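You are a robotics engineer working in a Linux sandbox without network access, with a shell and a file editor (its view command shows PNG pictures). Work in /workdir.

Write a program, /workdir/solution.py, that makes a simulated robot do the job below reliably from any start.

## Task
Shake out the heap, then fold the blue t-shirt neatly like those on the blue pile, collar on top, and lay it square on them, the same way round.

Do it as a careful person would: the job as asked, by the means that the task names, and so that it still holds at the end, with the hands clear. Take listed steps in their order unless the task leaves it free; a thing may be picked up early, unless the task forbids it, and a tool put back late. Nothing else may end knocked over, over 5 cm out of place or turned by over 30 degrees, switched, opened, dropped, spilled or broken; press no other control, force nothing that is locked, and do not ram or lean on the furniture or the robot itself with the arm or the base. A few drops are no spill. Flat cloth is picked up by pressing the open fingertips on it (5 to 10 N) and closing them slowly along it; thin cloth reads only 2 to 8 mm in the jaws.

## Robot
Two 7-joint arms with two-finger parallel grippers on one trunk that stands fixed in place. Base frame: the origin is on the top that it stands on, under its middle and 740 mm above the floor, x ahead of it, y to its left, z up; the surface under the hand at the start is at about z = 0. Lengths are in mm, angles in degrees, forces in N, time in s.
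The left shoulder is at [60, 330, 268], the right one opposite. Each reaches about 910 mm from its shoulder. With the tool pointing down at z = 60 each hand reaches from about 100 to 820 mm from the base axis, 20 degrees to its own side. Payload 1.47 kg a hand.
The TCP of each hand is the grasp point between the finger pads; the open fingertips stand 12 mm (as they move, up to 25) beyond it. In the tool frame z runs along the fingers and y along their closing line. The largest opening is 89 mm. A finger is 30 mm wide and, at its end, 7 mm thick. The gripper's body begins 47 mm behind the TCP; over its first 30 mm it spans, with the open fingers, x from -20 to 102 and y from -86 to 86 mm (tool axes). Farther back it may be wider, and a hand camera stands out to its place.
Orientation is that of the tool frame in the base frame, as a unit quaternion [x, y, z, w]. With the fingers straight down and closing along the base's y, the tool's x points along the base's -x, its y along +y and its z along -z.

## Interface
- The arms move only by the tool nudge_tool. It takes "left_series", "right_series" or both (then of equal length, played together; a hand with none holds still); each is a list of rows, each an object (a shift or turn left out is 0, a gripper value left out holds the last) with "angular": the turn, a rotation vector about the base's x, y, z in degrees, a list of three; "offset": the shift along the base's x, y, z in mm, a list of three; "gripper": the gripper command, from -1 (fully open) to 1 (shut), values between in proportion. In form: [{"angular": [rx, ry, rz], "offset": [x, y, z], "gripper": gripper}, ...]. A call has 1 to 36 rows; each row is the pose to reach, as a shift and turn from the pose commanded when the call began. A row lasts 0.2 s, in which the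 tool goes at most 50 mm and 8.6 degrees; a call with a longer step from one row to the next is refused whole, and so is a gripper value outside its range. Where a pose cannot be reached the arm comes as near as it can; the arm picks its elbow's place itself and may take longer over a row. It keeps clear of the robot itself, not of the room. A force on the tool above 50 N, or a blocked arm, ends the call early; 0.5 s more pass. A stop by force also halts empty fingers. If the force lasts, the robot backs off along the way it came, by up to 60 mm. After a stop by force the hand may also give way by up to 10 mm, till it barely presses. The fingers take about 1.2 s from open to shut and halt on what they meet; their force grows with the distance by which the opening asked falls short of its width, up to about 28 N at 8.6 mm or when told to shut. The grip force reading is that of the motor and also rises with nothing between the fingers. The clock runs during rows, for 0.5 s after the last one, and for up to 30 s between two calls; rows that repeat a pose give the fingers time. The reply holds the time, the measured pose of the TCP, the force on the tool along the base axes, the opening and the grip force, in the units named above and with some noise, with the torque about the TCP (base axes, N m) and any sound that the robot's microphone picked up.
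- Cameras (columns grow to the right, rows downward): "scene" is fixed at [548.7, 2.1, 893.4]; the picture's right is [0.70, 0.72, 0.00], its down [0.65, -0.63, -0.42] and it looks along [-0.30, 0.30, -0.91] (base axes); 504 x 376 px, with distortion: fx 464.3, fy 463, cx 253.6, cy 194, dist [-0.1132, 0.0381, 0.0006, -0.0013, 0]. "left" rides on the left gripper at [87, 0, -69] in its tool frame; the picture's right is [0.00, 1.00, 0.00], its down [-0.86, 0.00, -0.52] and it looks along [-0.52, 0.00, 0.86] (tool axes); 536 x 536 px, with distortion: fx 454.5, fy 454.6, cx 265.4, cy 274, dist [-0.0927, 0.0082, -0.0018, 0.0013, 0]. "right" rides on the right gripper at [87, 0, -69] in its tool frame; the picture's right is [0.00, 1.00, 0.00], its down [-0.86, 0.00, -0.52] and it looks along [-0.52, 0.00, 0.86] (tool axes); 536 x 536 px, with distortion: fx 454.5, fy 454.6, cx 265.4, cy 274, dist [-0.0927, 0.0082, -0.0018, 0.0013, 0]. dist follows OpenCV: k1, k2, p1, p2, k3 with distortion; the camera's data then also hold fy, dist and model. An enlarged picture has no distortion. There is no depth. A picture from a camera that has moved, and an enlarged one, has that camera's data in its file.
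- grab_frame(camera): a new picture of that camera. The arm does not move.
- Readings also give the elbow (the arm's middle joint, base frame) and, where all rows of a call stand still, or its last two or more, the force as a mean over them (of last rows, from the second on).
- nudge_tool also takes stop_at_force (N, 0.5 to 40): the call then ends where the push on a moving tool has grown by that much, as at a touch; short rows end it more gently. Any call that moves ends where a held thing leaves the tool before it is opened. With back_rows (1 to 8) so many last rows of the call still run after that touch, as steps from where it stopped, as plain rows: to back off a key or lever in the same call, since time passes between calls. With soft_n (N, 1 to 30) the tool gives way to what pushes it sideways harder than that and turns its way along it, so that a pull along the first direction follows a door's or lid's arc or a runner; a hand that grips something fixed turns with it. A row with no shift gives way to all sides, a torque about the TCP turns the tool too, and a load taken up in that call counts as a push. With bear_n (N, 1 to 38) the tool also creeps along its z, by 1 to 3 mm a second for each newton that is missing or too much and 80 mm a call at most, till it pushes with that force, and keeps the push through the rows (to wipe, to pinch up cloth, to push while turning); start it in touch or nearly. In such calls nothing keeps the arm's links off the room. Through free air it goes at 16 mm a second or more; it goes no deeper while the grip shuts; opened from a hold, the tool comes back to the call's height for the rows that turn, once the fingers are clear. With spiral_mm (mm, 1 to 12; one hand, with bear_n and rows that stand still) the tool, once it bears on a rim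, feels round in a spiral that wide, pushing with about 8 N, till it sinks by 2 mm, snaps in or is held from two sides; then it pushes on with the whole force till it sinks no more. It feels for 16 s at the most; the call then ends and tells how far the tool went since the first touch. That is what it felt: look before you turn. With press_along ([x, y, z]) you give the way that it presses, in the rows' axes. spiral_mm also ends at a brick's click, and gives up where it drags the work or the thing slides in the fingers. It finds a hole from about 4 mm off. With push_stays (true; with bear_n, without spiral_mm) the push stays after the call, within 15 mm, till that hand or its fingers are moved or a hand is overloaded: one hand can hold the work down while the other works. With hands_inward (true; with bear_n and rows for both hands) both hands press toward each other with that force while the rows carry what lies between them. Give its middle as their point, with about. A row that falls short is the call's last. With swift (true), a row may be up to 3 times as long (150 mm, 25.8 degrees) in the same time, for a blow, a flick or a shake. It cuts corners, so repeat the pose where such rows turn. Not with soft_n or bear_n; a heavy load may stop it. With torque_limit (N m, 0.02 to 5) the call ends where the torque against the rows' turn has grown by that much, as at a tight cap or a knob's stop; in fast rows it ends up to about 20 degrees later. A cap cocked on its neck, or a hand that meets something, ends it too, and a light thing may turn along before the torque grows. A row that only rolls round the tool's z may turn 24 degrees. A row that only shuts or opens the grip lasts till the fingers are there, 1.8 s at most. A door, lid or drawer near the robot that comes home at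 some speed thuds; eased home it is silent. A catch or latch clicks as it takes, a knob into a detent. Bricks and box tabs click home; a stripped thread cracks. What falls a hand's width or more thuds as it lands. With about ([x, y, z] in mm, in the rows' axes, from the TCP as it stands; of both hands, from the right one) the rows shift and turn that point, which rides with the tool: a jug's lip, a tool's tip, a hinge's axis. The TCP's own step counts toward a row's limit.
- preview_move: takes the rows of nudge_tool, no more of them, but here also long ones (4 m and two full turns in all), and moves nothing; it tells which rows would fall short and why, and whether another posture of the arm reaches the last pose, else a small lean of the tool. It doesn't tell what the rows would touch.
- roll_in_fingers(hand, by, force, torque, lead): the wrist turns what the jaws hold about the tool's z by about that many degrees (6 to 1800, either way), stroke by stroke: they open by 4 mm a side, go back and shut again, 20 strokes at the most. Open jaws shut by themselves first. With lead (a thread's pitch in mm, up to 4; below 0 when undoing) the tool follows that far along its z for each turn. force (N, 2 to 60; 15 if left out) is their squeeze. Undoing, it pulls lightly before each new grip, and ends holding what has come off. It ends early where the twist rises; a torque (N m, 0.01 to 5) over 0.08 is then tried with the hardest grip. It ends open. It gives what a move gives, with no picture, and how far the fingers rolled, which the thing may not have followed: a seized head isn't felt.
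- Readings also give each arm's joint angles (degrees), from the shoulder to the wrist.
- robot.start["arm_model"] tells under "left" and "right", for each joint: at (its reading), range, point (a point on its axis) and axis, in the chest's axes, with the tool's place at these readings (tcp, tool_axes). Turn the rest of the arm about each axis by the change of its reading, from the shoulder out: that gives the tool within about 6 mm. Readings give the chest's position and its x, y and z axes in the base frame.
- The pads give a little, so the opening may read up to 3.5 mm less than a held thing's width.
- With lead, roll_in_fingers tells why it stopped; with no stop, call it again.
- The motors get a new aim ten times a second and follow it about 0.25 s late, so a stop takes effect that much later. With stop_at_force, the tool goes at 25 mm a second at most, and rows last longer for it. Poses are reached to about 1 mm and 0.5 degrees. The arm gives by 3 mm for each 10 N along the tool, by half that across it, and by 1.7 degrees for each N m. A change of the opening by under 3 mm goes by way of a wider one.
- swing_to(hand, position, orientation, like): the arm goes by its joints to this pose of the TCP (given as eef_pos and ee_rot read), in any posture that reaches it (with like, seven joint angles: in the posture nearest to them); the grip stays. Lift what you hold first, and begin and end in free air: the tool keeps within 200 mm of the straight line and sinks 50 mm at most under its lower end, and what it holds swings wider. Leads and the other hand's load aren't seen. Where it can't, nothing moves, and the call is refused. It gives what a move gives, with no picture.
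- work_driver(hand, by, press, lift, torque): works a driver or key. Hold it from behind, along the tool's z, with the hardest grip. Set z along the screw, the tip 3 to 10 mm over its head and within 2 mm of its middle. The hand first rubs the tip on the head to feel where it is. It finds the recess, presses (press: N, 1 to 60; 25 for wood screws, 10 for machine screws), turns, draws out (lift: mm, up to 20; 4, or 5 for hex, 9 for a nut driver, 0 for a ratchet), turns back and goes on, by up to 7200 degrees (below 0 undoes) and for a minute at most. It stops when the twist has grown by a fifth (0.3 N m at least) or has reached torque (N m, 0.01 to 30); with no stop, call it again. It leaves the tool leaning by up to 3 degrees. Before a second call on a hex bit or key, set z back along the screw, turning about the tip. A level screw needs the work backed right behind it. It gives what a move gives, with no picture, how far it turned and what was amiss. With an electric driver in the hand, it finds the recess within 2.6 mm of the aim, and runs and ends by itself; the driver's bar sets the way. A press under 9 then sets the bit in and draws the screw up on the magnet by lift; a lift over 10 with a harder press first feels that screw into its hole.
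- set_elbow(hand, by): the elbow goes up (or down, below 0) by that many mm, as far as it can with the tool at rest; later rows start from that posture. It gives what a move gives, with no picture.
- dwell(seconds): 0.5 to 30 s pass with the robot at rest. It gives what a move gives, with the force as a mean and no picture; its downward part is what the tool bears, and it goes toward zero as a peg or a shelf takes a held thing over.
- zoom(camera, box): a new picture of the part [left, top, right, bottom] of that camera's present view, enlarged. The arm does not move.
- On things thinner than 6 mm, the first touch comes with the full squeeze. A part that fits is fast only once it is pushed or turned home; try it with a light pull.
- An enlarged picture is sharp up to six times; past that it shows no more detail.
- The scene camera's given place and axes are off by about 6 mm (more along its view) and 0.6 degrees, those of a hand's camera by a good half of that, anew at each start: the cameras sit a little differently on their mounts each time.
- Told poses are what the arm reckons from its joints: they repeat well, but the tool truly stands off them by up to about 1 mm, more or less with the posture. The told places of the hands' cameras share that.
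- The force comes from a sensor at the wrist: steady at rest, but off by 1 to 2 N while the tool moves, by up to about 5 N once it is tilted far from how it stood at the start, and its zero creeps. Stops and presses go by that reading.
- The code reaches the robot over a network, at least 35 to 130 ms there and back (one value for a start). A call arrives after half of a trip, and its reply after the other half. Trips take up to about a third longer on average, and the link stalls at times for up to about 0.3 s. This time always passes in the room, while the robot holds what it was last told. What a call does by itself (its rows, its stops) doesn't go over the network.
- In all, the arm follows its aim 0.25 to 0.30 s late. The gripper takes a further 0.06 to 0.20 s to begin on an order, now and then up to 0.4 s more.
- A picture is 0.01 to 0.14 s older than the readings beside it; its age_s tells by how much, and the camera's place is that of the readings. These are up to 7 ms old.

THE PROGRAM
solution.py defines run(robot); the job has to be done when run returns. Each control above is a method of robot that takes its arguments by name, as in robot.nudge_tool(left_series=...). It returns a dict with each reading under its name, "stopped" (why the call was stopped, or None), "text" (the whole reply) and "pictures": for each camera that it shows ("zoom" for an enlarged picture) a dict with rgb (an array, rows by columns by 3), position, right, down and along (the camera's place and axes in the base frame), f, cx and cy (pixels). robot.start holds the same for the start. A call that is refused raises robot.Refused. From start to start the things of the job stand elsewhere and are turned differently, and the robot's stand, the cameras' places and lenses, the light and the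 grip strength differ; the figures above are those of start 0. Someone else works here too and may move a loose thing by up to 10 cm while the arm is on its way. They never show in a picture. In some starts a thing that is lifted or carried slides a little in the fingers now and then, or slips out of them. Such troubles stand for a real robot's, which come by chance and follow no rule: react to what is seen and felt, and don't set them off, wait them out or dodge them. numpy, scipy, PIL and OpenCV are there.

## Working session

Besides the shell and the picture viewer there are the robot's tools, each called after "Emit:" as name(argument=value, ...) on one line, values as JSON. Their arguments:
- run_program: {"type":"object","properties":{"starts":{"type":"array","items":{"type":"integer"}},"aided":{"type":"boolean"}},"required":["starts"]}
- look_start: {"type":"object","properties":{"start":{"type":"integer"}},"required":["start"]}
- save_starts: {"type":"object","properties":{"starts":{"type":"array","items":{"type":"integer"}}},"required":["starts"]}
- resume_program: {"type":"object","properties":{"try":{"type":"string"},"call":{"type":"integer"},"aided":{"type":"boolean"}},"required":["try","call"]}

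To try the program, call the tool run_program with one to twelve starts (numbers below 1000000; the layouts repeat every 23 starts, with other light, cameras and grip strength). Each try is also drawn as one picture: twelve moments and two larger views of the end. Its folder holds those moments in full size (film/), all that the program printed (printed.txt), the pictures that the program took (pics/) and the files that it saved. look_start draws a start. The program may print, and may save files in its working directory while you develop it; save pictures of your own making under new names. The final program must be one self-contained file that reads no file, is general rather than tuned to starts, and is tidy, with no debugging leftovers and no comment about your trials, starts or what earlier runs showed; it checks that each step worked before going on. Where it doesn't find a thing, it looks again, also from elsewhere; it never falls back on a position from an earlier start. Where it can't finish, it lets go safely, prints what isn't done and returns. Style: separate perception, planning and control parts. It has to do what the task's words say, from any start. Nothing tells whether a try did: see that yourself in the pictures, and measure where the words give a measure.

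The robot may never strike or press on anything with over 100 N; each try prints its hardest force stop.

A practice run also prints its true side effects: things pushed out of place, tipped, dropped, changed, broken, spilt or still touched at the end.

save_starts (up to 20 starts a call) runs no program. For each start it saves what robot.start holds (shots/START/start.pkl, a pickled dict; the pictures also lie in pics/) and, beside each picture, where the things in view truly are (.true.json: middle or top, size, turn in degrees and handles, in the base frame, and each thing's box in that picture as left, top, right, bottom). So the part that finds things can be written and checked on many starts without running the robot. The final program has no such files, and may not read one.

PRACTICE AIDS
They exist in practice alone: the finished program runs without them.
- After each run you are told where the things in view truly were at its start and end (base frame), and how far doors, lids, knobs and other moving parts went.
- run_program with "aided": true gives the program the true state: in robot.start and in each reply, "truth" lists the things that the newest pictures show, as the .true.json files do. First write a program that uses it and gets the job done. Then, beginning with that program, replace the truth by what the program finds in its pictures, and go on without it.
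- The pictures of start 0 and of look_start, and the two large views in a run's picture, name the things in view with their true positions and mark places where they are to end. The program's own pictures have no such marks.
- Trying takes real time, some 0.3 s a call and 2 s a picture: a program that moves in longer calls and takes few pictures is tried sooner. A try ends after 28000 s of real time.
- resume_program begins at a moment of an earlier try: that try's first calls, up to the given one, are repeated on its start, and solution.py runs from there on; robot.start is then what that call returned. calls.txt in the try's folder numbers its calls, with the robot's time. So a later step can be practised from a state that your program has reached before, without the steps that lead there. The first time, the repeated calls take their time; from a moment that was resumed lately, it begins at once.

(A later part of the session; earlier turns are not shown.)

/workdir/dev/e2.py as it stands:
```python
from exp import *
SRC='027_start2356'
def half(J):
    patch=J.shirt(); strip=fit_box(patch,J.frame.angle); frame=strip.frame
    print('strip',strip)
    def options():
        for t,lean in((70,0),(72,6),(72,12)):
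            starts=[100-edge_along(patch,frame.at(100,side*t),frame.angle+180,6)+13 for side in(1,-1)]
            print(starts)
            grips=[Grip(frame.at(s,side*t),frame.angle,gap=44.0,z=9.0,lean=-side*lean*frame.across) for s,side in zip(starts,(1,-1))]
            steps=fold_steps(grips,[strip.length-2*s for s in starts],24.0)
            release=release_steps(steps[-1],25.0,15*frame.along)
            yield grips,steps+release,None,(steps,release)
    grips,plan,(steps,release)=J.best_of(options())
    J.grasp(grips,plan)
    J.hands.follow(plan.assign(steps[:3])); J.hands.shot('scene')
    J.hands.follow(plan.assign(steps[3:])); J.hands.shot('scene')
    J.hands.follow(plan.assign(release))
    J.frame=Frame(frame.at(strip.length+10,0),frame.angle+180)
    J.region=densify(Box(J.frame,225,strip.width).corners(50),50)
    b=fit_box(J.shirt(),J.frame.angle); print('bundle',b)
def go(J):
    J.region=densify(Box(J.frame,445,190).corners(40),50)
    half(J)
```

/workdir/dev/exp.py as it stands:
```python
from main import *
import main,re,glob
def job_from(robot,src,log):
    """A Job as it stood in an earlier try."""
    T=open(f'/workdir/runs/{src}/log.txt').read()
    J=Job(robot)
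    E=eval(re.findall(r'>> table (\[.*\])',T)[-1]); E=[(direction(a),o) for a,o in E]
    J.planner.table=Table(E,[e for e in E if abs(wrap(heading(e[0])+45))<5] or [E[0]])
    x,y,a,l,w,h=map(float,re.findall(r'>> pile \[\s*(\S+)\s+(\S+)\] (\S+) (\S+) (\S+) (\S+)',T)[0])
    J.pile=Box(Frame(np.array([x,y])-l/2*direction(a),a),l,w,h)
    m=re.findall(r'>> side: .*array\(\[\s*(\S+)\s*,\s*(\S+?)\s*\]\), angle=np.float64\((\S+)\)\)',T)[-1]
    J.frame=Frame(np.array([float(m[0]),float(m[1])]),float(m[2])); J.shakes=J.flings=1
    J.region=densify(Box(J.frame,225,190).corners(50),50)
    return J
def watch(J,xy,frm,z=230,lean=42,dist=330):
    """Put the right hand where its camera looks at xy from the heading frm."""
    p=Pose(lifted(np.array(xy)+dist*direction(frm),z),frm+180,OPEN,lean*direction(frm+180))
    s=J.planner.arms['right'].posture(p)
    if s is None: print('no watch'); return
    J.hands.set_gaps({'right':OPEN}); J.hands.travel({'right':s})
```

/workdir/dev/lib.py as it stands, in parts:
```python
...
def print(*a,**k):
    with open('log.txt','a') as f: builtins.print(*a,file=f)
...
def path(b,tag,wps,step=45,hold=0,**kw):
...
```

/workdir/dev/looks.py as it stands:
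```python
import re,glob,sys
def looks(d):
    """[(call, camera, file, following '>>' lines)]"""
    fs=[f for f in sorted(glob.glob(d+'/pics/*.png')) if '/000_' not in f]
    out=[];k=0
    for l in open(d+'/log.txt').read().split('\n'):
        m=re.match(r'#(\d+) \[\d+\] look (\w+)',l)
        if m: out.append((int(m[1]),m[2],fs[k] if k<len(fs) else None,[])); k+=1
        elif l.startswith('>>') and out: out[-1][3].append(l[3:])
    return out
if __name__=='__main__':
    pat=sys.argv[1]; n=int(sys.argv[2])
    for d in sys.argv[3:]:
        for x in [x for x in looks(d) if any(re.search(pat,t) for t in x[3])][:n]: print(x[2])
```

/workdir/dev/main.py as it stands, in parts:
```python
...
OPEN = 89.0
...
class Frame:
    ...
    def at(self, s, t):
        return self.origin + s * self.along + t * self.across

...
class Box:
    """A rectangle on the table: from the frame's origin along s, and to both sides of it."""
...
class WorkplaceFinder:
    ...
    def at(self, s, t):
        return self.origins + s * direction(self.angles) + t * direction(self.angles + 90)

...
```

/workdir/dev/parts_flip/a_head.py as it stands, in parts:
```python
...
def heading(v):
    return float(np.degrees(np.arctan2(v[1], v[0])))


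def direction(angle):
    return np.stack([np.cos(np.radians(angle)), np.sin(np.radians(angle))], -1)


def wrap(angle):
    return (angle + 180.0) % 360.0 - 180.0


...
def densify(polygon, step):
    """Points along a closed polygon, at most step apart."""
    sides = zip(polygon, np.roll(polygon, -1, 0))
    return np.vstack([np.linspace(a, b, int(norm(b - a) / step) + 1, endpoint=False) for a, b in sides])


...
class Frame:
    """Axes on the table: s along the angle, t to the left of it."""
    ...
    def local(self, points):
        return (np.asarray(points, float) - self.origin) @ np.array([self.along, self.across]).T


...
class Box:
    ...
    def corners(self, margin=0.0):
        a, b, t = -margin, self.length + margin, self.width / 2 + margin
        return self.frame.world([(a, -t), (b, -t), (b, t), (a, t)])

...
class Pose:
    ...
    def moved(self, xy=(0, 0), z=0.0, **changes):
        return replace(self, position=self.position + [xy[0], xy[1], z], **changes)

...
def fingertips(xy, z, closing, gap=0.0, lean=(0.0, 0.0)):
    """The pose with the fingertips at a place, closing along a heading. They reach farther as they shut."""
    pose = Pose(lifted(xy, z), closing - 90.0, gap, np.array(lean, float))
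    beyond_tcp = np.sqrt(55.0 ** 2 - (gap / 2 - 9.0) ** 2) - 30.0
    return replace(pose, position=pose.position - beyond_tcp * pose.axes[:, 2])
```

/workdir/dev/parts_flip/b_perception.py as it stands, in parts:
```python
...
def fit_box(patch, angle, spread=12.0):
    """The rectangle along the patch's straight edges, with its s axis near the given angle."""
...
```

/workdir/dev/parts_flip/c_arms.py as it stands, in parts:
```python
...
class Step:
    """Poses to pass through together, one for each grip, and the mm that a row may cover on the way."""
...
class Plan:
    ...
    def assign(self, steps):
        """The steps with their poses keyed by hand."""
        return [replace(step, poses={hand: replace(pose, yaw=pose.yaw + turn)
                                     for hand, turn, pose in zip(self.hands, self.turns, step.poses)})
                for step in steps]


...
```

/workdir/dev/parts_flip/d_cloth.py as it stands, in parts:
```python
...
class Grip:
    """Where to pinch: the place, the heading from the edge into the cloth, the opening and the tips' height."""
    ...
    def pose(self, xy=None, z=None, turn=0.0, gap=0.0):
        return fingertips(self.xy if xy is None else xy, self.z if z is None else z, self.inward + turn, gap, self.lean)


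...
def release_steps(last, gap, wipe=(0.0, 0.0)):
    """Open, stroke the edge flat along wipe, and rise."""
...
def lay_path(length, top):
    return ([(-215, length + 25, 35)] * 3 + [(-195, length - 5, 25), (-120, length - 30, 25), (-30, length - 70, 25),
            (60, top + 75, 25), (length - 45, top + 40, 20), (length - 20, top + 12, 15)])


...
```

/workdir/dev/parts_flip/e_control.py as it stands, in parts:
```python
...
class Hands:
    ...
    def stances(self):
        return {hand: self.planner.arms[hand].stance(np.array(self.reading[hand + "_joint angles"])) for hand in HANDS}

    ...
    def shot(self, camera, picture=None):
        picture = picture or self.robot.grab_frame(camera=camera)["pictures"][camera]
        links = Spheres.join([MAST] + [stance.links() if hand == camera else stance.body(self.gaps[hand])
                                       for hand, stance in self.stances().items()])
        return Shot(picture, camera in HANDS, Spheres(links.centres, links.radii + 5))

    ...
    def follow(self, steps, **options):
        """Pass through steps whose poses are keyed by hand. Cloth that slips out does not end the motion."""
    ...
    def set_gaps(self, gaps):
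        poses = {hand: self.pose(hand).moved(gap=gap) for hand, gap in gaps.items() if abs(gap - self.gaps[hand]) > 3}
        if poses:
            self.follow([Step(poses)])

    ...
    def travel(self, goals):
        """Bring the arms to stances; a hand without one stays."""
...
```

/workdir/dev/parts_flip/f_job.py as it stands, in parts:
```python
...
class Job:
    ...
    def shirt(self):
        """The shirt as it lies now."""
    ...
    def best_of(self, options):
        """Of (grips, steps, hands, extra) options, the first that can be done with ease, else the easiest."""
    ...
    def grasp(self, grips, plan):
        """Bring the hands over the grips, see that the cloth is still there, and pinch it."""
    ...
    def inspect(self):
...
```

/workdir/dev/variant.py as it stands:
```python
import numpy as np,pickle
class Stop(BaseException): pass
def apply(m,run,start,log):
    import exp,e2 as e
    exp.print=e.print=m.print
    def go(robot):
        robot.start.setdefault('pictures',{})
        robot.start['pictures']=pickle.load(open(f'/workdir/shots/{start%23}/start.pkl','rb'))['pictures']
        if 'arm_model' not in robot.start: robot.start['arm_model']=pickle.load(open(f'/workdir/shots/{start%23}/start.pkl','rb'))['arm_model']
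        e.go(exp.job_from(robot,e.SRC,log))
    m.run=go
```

View /workdir/view/a.png

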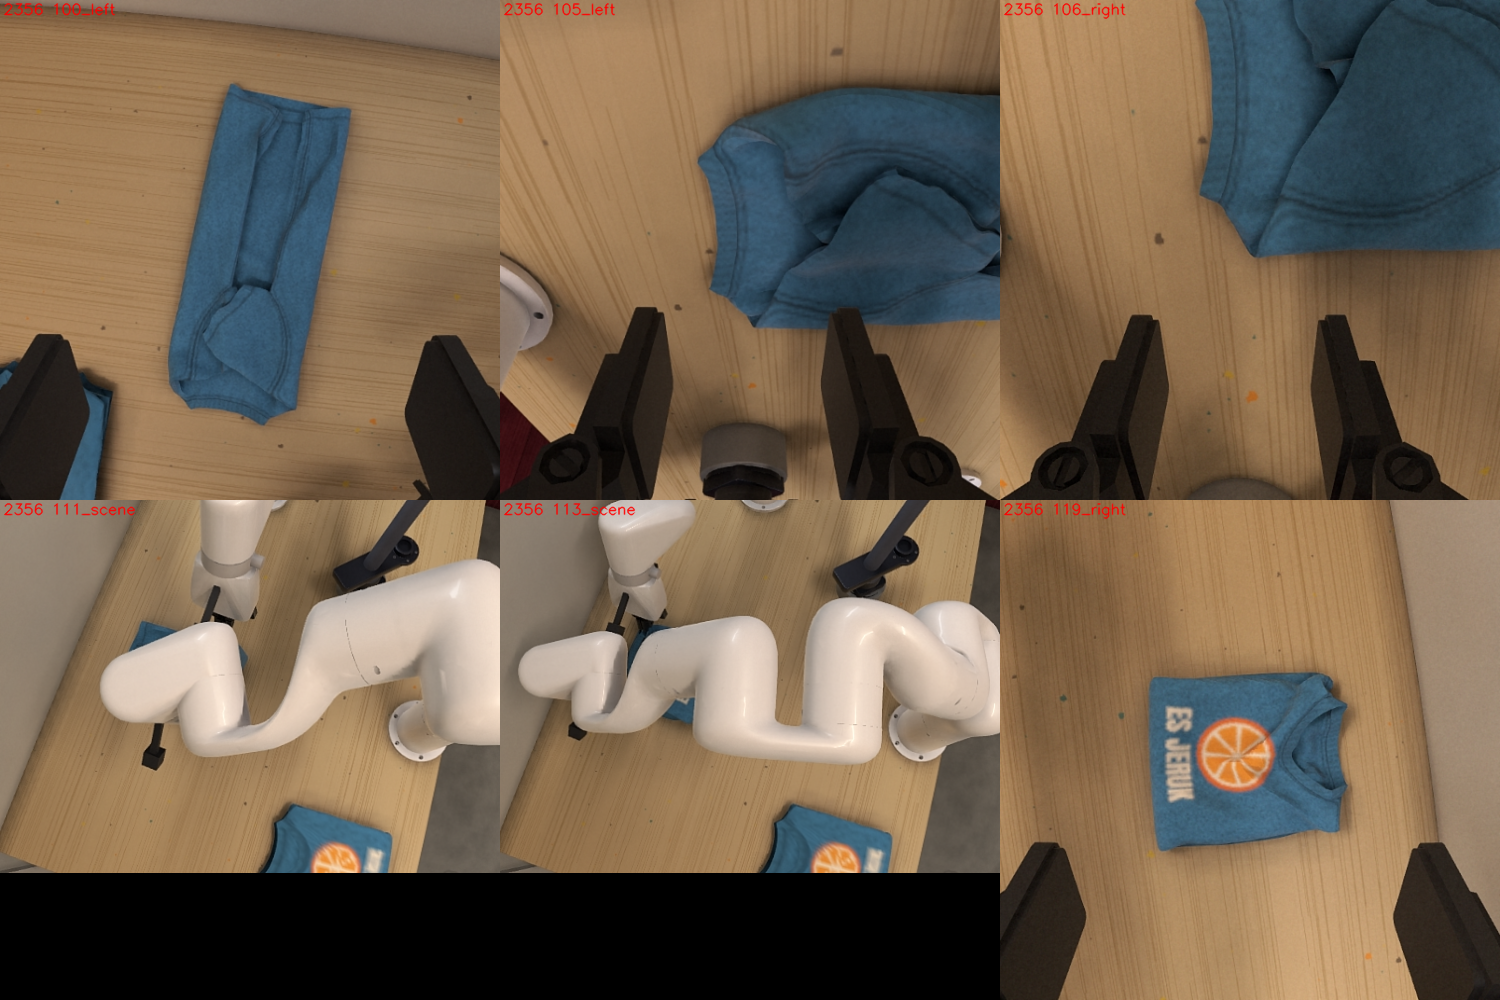

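```bash
cd /workdir; python3 -c "
import cv2,numpy as np,glob
a=cv2.imread('runs/028_start2356/pics/119_right.png')[160:400,140:400]
f=sorted(glob.glob('runs/027_start2356/pics/*left.png'))
import sys; sys.path.insert(0,'dev')
from looks import looks
x=[x for x in looks('runs/027_start2356') if any('pile' in t for t in x[3])][-1]; print(x[2])
b=cv2.imread(x[2])[110:430,100:446]
cv2.imwrite('view/a.png',np.hstack([cv2.resize(a,(780,720),interpolation=cv2.INTER_CUBIC),cv2.resize(b,(780,720),interpolation=cv2.INTER_CUBIC)]))
"
```

```text
runs/027_start2356/pics/112_left.png
```

View /workdir/view/a.png

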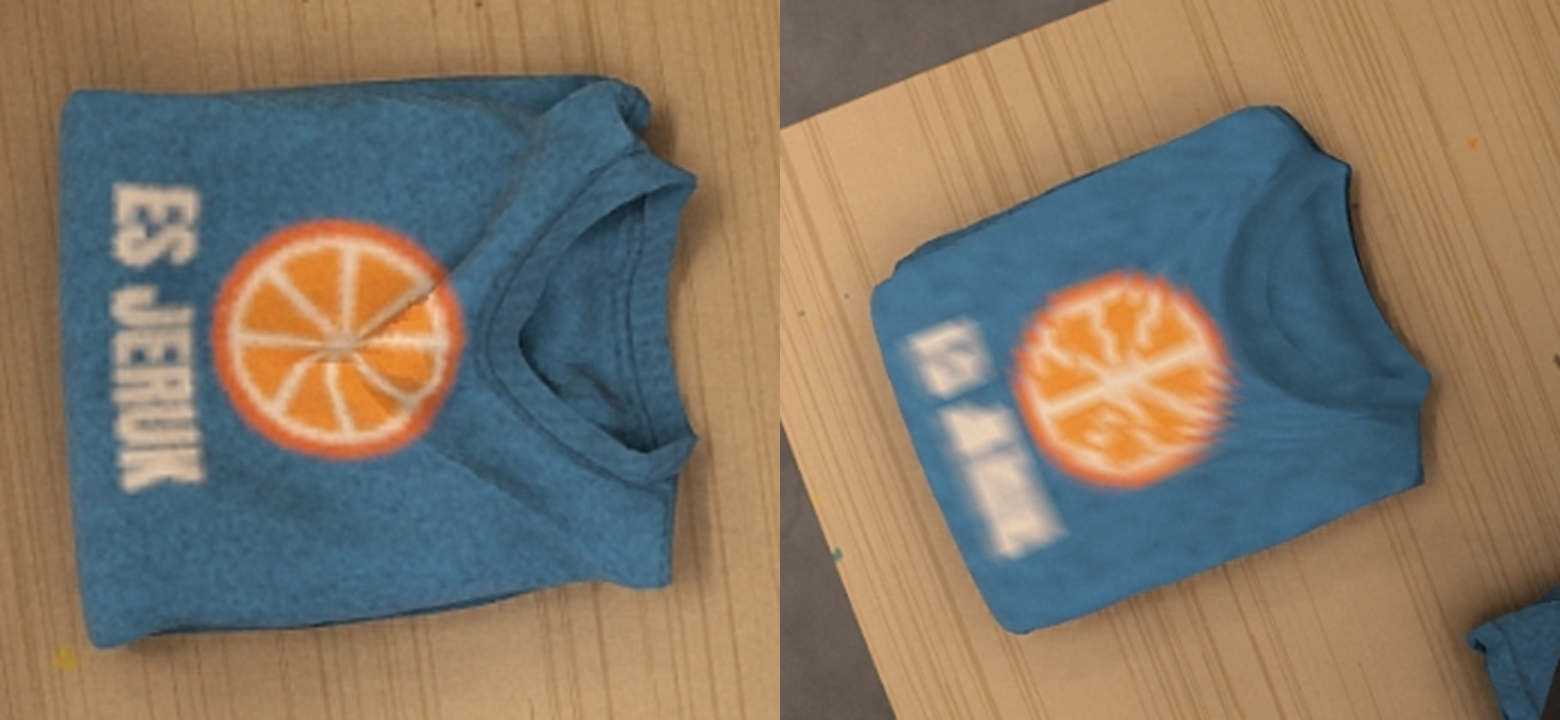

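```bash
cd /workdir/dev; python3 - <<'E'
s=open('e2.py').read()
s=s.replace("+13 for","+8 for").replace("gap=44.0,z=9.0","gap=30.0,z=7.0")
s=s.replace("            release=","            steps=[Step(tuple(p.moved(side*SP*min(1,(i+1)/2)*frame.across) for p,side in zip(st.poses,(1,-1))),least_rows=2) for i,st in enumerate(steps)]\n            release=")
s=s.replace("SRC=","SP=6\nSRC=").replace("; J.hands.shot('scene')","").replace("((70,0),(72,6),(72,12))","((72,10),)")
open('e2.py','w').write(s)
E
cat > last.py <<'E'
"""last.py run1 run2..: crop of the last looks"""
import sys,glob,cv2,numpy as np
out=[]
n=int(sys.argv[1])
for r in sys.argv[2:]:
  for d in sorted(glob.glob(f'/workdir/runs/{r}_start*')):
    for f in sorted(glob.glob(d+'/pics/*.png'))[-n:]:
        im=cv2.imread(f); hsv=cv2.cvtColor(im,cv2.COLOR_BGR2HSV); m=((hsv[...,0]>90)&(hsv[...,0]<115)&(hsv[...,1]>90)).astype(np.uint8)
        k,lab,st,c=cv2.connectedComponentsWithStats(m); i=1+np.argmax(st[1:,4]); cx,cy=st[i,0]+st[i,2]/2,st[i,1]+st[i,3]/2; h=int(max(st[i,2:4])/2+14)
        x=cv2.resize(cv2.getRectSubPix(im,(2*h,2*h),(cx,cy)),(400,400),interpolation=cv2.INTER_CUBIC); cv2.putText(x,r+' '+f[-12:-4],(3,14),0,.5,(0,0,255),1,cv2.LINE_AA); out.append(x)
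w=min(4,len(out))
while len(out)%w: out.append(out[0]*0)
cv2.imwrite('/workdir/view/a.png',np.vstack([np.hstack(out[i:i+w]) for i in range(0,len(out),w)]))
E
```

```text
(no output)
```

Emit:
resume_program(try="027_start2356", call=76, aided=true)

```text
start 2356: the program ran to its end; ended at 176 s after 22 calls; force stops 0; side effects: none; picture: runs/029_start2356/film.png
truly, at the start (base frame, mm): blue t-shirt middle [466.0, 138.0, 36.0], its own corners (two of the hem, then the upper outer ends) [[434.0, 210.0, 2.0], [473.0, 149.0, 2.0], [401.0, 57.0, 1.0], [519.0, 222.0, 1.0]], the middle of its top edge [489.0, 58.0, 5.0], 19% lying open; folded blue t-shirt middle [356.0, 461.0, 31.0], turned -134.0 degrees; folded blue t-shirt middle [366.0, 456.0, 10.0], turned -137.0 degrees
truly, at the end (base frame, mm): blue t-shirt middle [458.0, -26.0, 15.0], its own corners (two of the hem, then the upper outer ends) [[511.0, -67.0, 10.0], [486.0, -98.0, 14.0], [436.0, -118.0, 9.0], [502.0, -46.0, 22.0]], the middle of its top edge [532.0, -115.0, 2.0], 27% lying open; folded blue t-shirt middle [356.0, 461.0, 31.0], turned -134.0 degrees; folded blue t-shirt middle [366.0, 456.0, 10.0], turned -137.0 degrees
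```

```bash
cd /workdir; grep -v "^   [TP]" runs/029_start2356/log.txt | cut -c1-170 | tail -14; python3 dev/last.py 1 028 029
```

```text
#12 [50] t=156.4 nudge 9 ['bear_n'] l[318, 255, 30] g1.6 F7 r[199, 161, 29] g3.2 F7 
>> pinch {'left': 1.6, 'right': 3.2}
#13 [56] t=157.7 nudge 3  l[314, 256, 53] g30.0 F1 r[199, 161, 29] g3.2 F7 
#14 [59] t=158.6 nudge 1  l[321, 251, 31] g29.6 F3 r[199, 161, 29] g3.2 F7 
#15 [75] t=161.0 nudge 9 ['bear_n'] l[322, 251, 31] g2.9 F6 r[199, 161, 29] g3.2 F7 
>> pinch {'left': 2.9}
#16 [96] t=163.3 nudge 8  l[446, 111, 197] g2.9 F0 r[322, 3, 198] g3.2 F1 
#17 [117] t=165.9 nudge 10  l[569, -31, 48] g2.9 F1 r[446, -140, 48] g3.2 F1 
#18 [129] t=168.1 nudge 7  l[584, -47, 164] g25.2 F1 r[461, -157, 165] g24.8 F1 
#19 [132] t=171.0 swing   l[436, 466, 239] g25.2 F0 r[461, -157, 164] g24.8 F1 l dq0 [-19, -13, 0, 129, 0, 64, 73] 
#20 [134] t=173.0 swing   l[436, 466, 239] g25.2 F0 r[427, -50, 375] g24.8 F1 r dq1 [36, -26, 0, 130, 0, 45, 0] 
#21 [136] t=175.4 nudge 1  l[436, 466, 239] g25.2 F0 r[426, -50, 375] g88.8 F2 
#22 [137] look right
>> bundle Box(frame=Frame(origin=array([ 539.79961041, -110.52318474]), angle=np.float64(132.44364632872828)), length=np.float64(225.79106835548083), width=np.float64(192
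```

View /workdir/view/a.png

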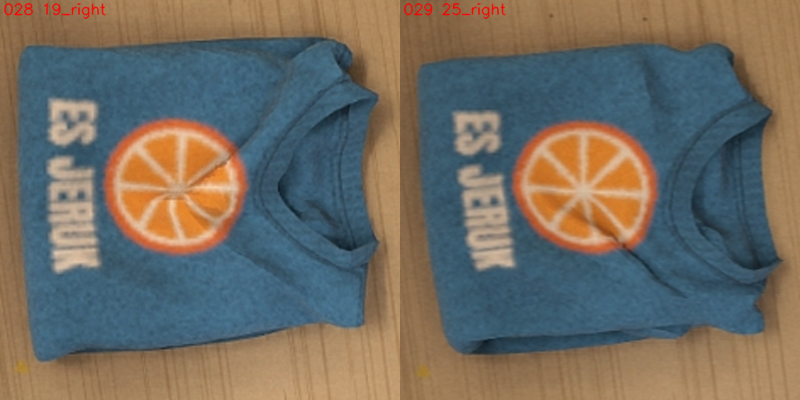

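```bash
cd /workdir/dev; cat > e3.py <<'E'
from exp import *
import os
SRC='027_start2356'
def land(J,grip,steps,last):
    rel=release_steps(last,35.0)
    plan=J.best_of([([grip],steps+[last]+rel,[('left',)],None)])[1]
    J.grasp([grip],plan)
    H=J.hands
    H.follow(plan.assign(steps)); H.follow(plan.assign([last]),stop_at_force=2.5)
    rel=release_steps(Step((H.pose('left',last.poses[0].yaw+plan.turns[0]),)),35.0)
    H.follow(replace(plan,turns=(0,)).assign(rel))
def bundle(J):
    b=fit_box(J.shirt(),J.frame.angle); J.frame=b.frame; print('bundle',round(b.length),round(b.width),J.pile.frame.local(b.frame.origin).round(),round(wrap(b.frame.angle-J.pile.frame.angle),1)); return b
def hang(J):
    b=bundle(J); L=b.length; P=J.pile.frame; top=J.pile.height+8
    grip=Grip(b.frame.at(L-14,0),b.frame.angle+180,gap=44.0,z=9.0); turn=wrap(P.angle-b.frame.angle)
    lift=[Step((grip.pose(b.frame.at(L-29,0),99),),least_rows=4),Step((grip.pose(b.frame.at(L-120,0),L+30),),least_rows=6)]
    lay=[Step((grip.pose(P.at(s,0),z,turn),),pace) for s,z,pace in lay_path(L,top)]
    land(J,grip,lift+lay[:-1],lay[-1])
def trail(J,z=55,l=150):
    b=bundle(J); L=b.length; P=J.pile.frame; top=J.pile.height+8
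    grip=Grip(b.frame.at(L-14,0),b.frame.angle+180,gap=44.0,z=9.0)
    r0=b.frame.at(L-14-l,0); r1=P.at(-215,0); a0=b.frame.angle; a1=a0+wrap(heading(r1-r0)-a0); a2=a1+wrap(P.angle-a1)
    S=lambda r,a,z:Step((grip.pose(r+l*direction(a),z,a-a0),),30)
    steps=[S(r0,a0,z)]+[S(r0,a,z) for a in np.linspace(a0,a1,5)[1:]]+[S(r1,a1,z)]+[S(r1,a,z) for a in np.linspace(a1,a2,5)[1:]]
    lay=[Step((grip.pose(P.at(s,0),z,a2-a0),),pace) for s,z,pace in[(-30,top+55,25),(70,top+75,25),(L-45,top+40,20),(L-20,top+12,15)]]
    land(J,grip,steps+lay[:-1],lay[-1])
def side(J):
    b=bundle(J); L=b.length; P=J.pile.frame; top=J.pile.height+8
    sg=-np.sign(P.local(b.centre)[1]); turn=wrap(P.angle-b.frame.angle)
    grip=Grip(b.frame.at(L/2,sg*(b.width/2-14)),b.frame.angle-90*sg,gap=44.0,z=9.0)
    s0=P.local(b.centre)[0]; goal=P.at(s0,sg*(b.width/2-14))
    steps=[Step((grip.pose(z=25),)),Step((grip.pose(goal,25,turn),),30),Step((grip.pose(goal,14,turn),),30)]
    rel=release_steps(steps[-1],35.0)
    plan=J.best_of([([grip],steps+rel,None,None)])[1]
    J.grasp([grip],plan); J.hands.follow(plan.assign(steps)); J.hands.follow(plan.assign(rel))
    J.frame=Frame(P.at(s0-L/2,0),P.angle); J.region=densify(Box(J.frame,L,190).corners(30),50)
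    b=bundle(J); L=b.length
    grip=Grip(b.frame.at(L-14,0),b.frame.angle+180,gap=44.0,z=9.0); turn=wrap(P.angle-b.frame.angle)
    lay=[Step((grip.pose(P.at(s,0),z,turn),),pace) for s,z,pace in[(-90,50,25),(-30,top+55,25),(70,top+75,25),(L-45,top+40,20),(L-20,top+12,15)]]
    land(J,grip,lay[:-1],lay[-1])
def go(J):
    J.frame=Frame(np.array([540.,-110]),132.); J.region=densify(Box(J.frame,225,190).corners(50),50)
    run=int(os.getcwd().split('/')[-1][:3])
    {30:hang,31:trail,32:side}[run](J); J.inspect()
E
sed -i 's/e2 as e/e3 as e/' variant.py; tail -3 /workdir/runs/029_start2356/calls.txt
```

```text
96 173.0 s swing_to
97 175.4 s nudge_tool
98 175.5 s grab_frame
```

Emit:
resume_program(try="029_start2356", call=97, aided=true)

```text
start 2356: the program ran to its end; ended at 206 s after 15 calls; force stops 0; side effects: none; picture: runs/030_start2356/film.png
truly, at the start (base frame, mm): blue t-shirt middle [466.0, 138.0, 36.0], its own corners (two of the hem, then the upper outer ends) [[434.0, 210.0, 2.0], [473.0, 149.0, 2.0], [401.0, 57.0, 1.0], [519.0, 222.0, 1.0]], the middle of its top edge [489.0, 58.0, 5.0], 19% lying open; folded blue t-shirt middle [356.0, 461.0, 31.0], turned -134.0 degrees; folded blue t-shirt middle [366.0, 456.0, 10.0], turned -137.0 degrees
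truly, at the end (base frame, mm): blue t-shirt middle [372.0, 456.0, 55.0], its own corners (two of the hem, then the upper outer ends) [[476.0, 455.0, 60.0], [378.0, 353.0, 58.0], [369.0, 307.0, 43.0], [492.0, 537.0, 1.0]], the middle of its top edge [424.0, 370.0, 42.0], 31% lying open; folded blue t-shirt middle [355.0, 462.0, 31.0], turned -134.0 degrees; folded blue t-shirt middle [366.0, 457.0, 10.0], turned -137.0 degrees
```

Emit:
resume_program(try="029_start2356", call=97, aided=true)

```text
start 2356: the program ran to its end; ended at 206 s after 15 calls; force stops 0; side effects: none; picture: runs/031_start2356/film.png
truly, at the start (base frame, mm): blue t-shirt middle [466.0, 138.0, 36.0], its own corners (two of the hem, then the upper outer ends) [[434.0, 210.0, 2.0], [473.0, 149.0, 2.0], [401.0, 57.0, 1.0], [519.0, 222.0, 1.0]], the middle of its top edge [489.0, 58.0, 5.0], 19% lying open; folded blue t-shirt middle [356.0, 461.0, 31.0], turned -134.0 degrees; folded blue t-shirt middle [366.0, 456.0, 10.0], turned -137.0 degrees
truly, at the end (base frame, mm): blue t-shirt middle [349.0, 466.0, 56.0], its own corners (two of the hem, then the upper outer ends) [[405.0, 425.0, 50.0], [390.0, 396.0, 55.0], [339.0, 372.0, 51.0], [397.0, 447.0, 60.0]], the middle of its top edge [433.0, 378.0, 43.0], 27% lying open; folded blue t-shirt middle [356.0, 461.0, 31.0], turned -134.0 degrees; folded blue t-shirt middle [366.0, 456.0, 10.0], turned -137.0 degrees
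```

Emit:
resume_program(try="029_start2356", call=97, aided=true)

```text
start 2356: the program ran to its end; ended at 215 s after 24 calls; force stops 0; side effects: none; picture: runs/032_start2356/film.png
truly, at the start (base frame, mm): blue t-shirt middle [466.0, 138.0, 36.0], its own corners (two of the hem, then the upper outer ends) [[434.0, 210.0, 2.0], [473.0, 149.0, 2.0], [401.0, 57.0, 1.0], [519.0, 222.0, 1.0]], the middle of its top edge [489.0, 58.0, 5.0], 19% lying open; folded blue t-shirt middle [356.0, 461.0, 31.0], turned -134.0 degrees; folded blue t-shirt middle [366.0, 456.0, 10.0], turned -137.0 degrees
truly, at the end (base frame, mm): blue t-shirt middle [341.0, 469.0, 55.0], its own corners (two of the hem, then the upper outer ends) [[392.0, 418.0, 52.0], [361.0, 394.0, 55.0], [310.0, 372.0, 51.0], [389.0, 446.0, 61.0]], the middle of its top edge [436.0, 389.0, 43.0], 29% lying open; folded blue t-shirt middle [356.0, 461.0, 31.0], turned -134.0 degrees; folded blue t-shirt middle [366.0, 456.0, 10.0], turned -137.0 degrees
```

```bash
cd /workdir; grep -h ">>\|Error" runs/03[012]_start2356/log.txt | cut -c1-170; python3 dev/last.py 1 029 030 031 032
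```

```text
>> bundle 226 193 [-421.  282.] -3.5
>>   plan ('left',) (0,) 63
>> pinch {'left': 4.4}
>> inspect: box 219 217 9.5 s -10.0 2.0 t -45.0 23.0 emblem [137. -13.]
>> bundle 226 193 [-421.  282.] -3.5
>>   plan ('left',) (0,) 63
>> pinch {'left': 4.4}
>> inspect: box 224 182 0.5 s -6.0 2.0 t -4.0 4.0 emblem [126.  -6.]
>> bundle 226 193 [-421.  282.] -3.5
>>   plan ('left',) (0,) 42
>> pinch {'left': 4.0}
>> bundle 229 215 [-421.   28.] -7.0
>>   plan ('left',) (0,) 61
>> pinch {'left': 6.0}
>> inspect: box 226 202 -3.5 s -3.0 12.0 t -10.0 21.0 emblem [130. -15.]
```

View /workdir/view/a.png

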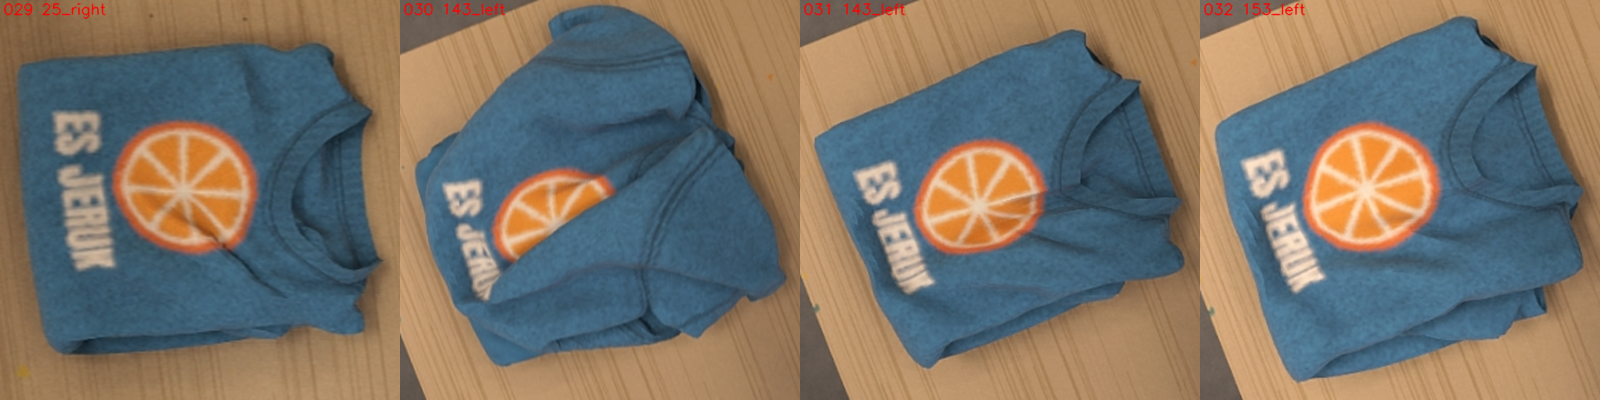

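```bash
cd /workdir/dev; cat > e4.py <<'E'
from exp import *
SRC='027_start2356'
def go(J):
    H=J.hands; P=J.pile.frame; top=J.pile.height
    for s in (85,45):
        at=lambda z,gap:(fingertips(P.at(s,0),z,P.angle+90,gap),)
        plan=J.planner.plan([Step(at(140,0)),Step(at(top,0)),Step(at(top,OPEN))],H.stances(),[('left',)])
        H.set_gaps({'left':0}); H.travel({'left':plan.stances[0]})
        H.follow(plan.assign([Step(at(top+50,0))])); H.follow(plan.assign([Step(at(top,0),10)]),stop_at_force=2)
        z=H.pose('left').position[2]-(at(0,0)[0].position[2]); print('contact',z)
        H.follow(plan.assign([Step(at(z,g)) for g in np.linspace(0,OPEN,10)[1:]]+[Step(at(z,OPEN),least_rows=2)]))
        H.follow(plan.assign([Step(at(150,OPEN))]))
        J.inspect()
E
sed -i 's/e3 as e/e4 as e/' variant.py; tail -2 /workdir/runs/031_start2356/calls.txt
```

```text
111 205.7 s nudge_tool
112 205.8 s grab_frame
```

Emit:
resume_program(try="031_start2356", call=111, aided=true)

```text
start 2356: the program ran to its end; ended at 235 s after 16 calls; force stops 0; side effects: none; picture: runs/033_start2356/film.png
truly, at the start (base frame, mm): blue t-shirt middle [466.0, 138.0, 36.0], its own corners (two of the hem, then the upper outer ends) [[434.0, 210.0, 2.0], [473.0, 149.0, 2.0], [401.0, 57.0, 1.0], [519.0, 222.0, 1.0]], the middle of its top edge [489.0, 58.0, 5.0], 19% lying open; folded blue t-shirt middle [356.0, 461.0, 31.0], turned -134.0 degrees; folded blue t-shirt middle [366.0, 456.0, 10.0], turned -137.0 degrees
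truly, at the end (base frame, mm): blue t-shirt middle [353.0, 469.0, 55.0], its own corners (two of the hem, then the upper outer ends) [[417.0, 436.0, 49.0], [386.0, 391.0, 51.0], [335.0, 370.0, 50.0], [412.0, 464.0, 57.0]], the middle of its top edge [440.0, 389.0, 43.0], 28% lying open; folded blue t-shirt middle [366.0, 456.0, 10.0], turned -137.0 degrees
```

```bash
cd /workdir; grep -v "^   [TP]" runs/033_start2356/log.txt | cut -c1-170; python3 dev/last.py 2 031 033
```

```text
#1 [103] t=207.8 nudge 1  l[319, 444, 375] g0.0 F0 r[332, -230, 240] g88.8 F1 
#2 [105] t=209.8 swing   l[371, 443, 164] g0.0 F1 r[332, -230, 240] g88.8 F1 l dq1 [-18, -22, -1, 150, 0, 52, -63] 
#3 [105] t=210.8 nudge 2  l[371, 443, 112] g0.0 F1 r[332, -230, 240] g88.8 F1 
#4 [113] t=213.3 nudge 5 ['stop_at_force'] l[372, 443, 77] g0.0 F1 r[332, -230, 240] g88.8 F1 J[-18.3, -9.9, -1.8, 156.1, -0.6, 33.8, -63.5][19.7, -36.9, 0.4, 147.3, 0.2,
>> contact 52.941360134997865
#5 [129] t=216.9 nudge 11  l[372, 444, 65] g89.6 F2 r[332, -230, 240] g88.8 F0 
#6 [134] t=218.1 nudge 3  l[371, 443, 162] g88.8 F0 r[332, -230, 240] g88.8 F1 
#7 [136] t=220.1 swing   l[318, 444, 376] g88.8 F0 r[332, -230, 240] g88.8 F1 l dq0 [-23, -65, 0, 149, 0, 64, 0] 
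#8 [137] look left
>> inspect: box 221 194 2.5 s -4.0 4.0 t -19.0 4.0 emblem [121. -16.]
#9 [138] t=222.4 nudge 1  l[319, 444, 376] g0.0 F0 r[332, -230, 240] g88.8 F0 
#10 [139] t=224.3 swing   l[400, 415, 163] g0.0 F0 r[332, -230, 240] g88.8 F1 l dq0 [-13, -18, 0, 146, 0, 51, -58] 
#11 [140] t=225.3 nudge 2  l[400, 416, 113] g0.0 F1 r[332, -230, 240] g88.8 F1 
#12 [146] t=228.0 nudge 6 ['stop_at_force'] l[401, 416, 70] g0.0 F2 r[332, -230, 240] g88.8 F1 J[-13.6, -5.2, -0.6, 152.6, -0.3, 32.5, -57.9][19.7, -36.9, 0.4, 147.3, 0.2
>> contact 46.54136013499786
#13 [162] t=231.6 nudge 11  l[401, 415, 60] g90.0 F5 r[332, -230, 240] g88.8 F1 
#14 [169] t=233.0 nudge 3  l[399, 416, 160] g88.4 F1 r[332, -230, 240] g88.8 F1 
#15 [172] t=234.9 swing   l[319, 444, 375] g88.4 F0 r[332, -230, 240] g88.8 F1 l dq0 [-23, -65, 0, 149, 0, 64, 0] 
#16 [173] look left
>> inspect: box 224 195 2.0 s -7.0 4.0 t -20.0 6.0 emblem [120. -15.]
```

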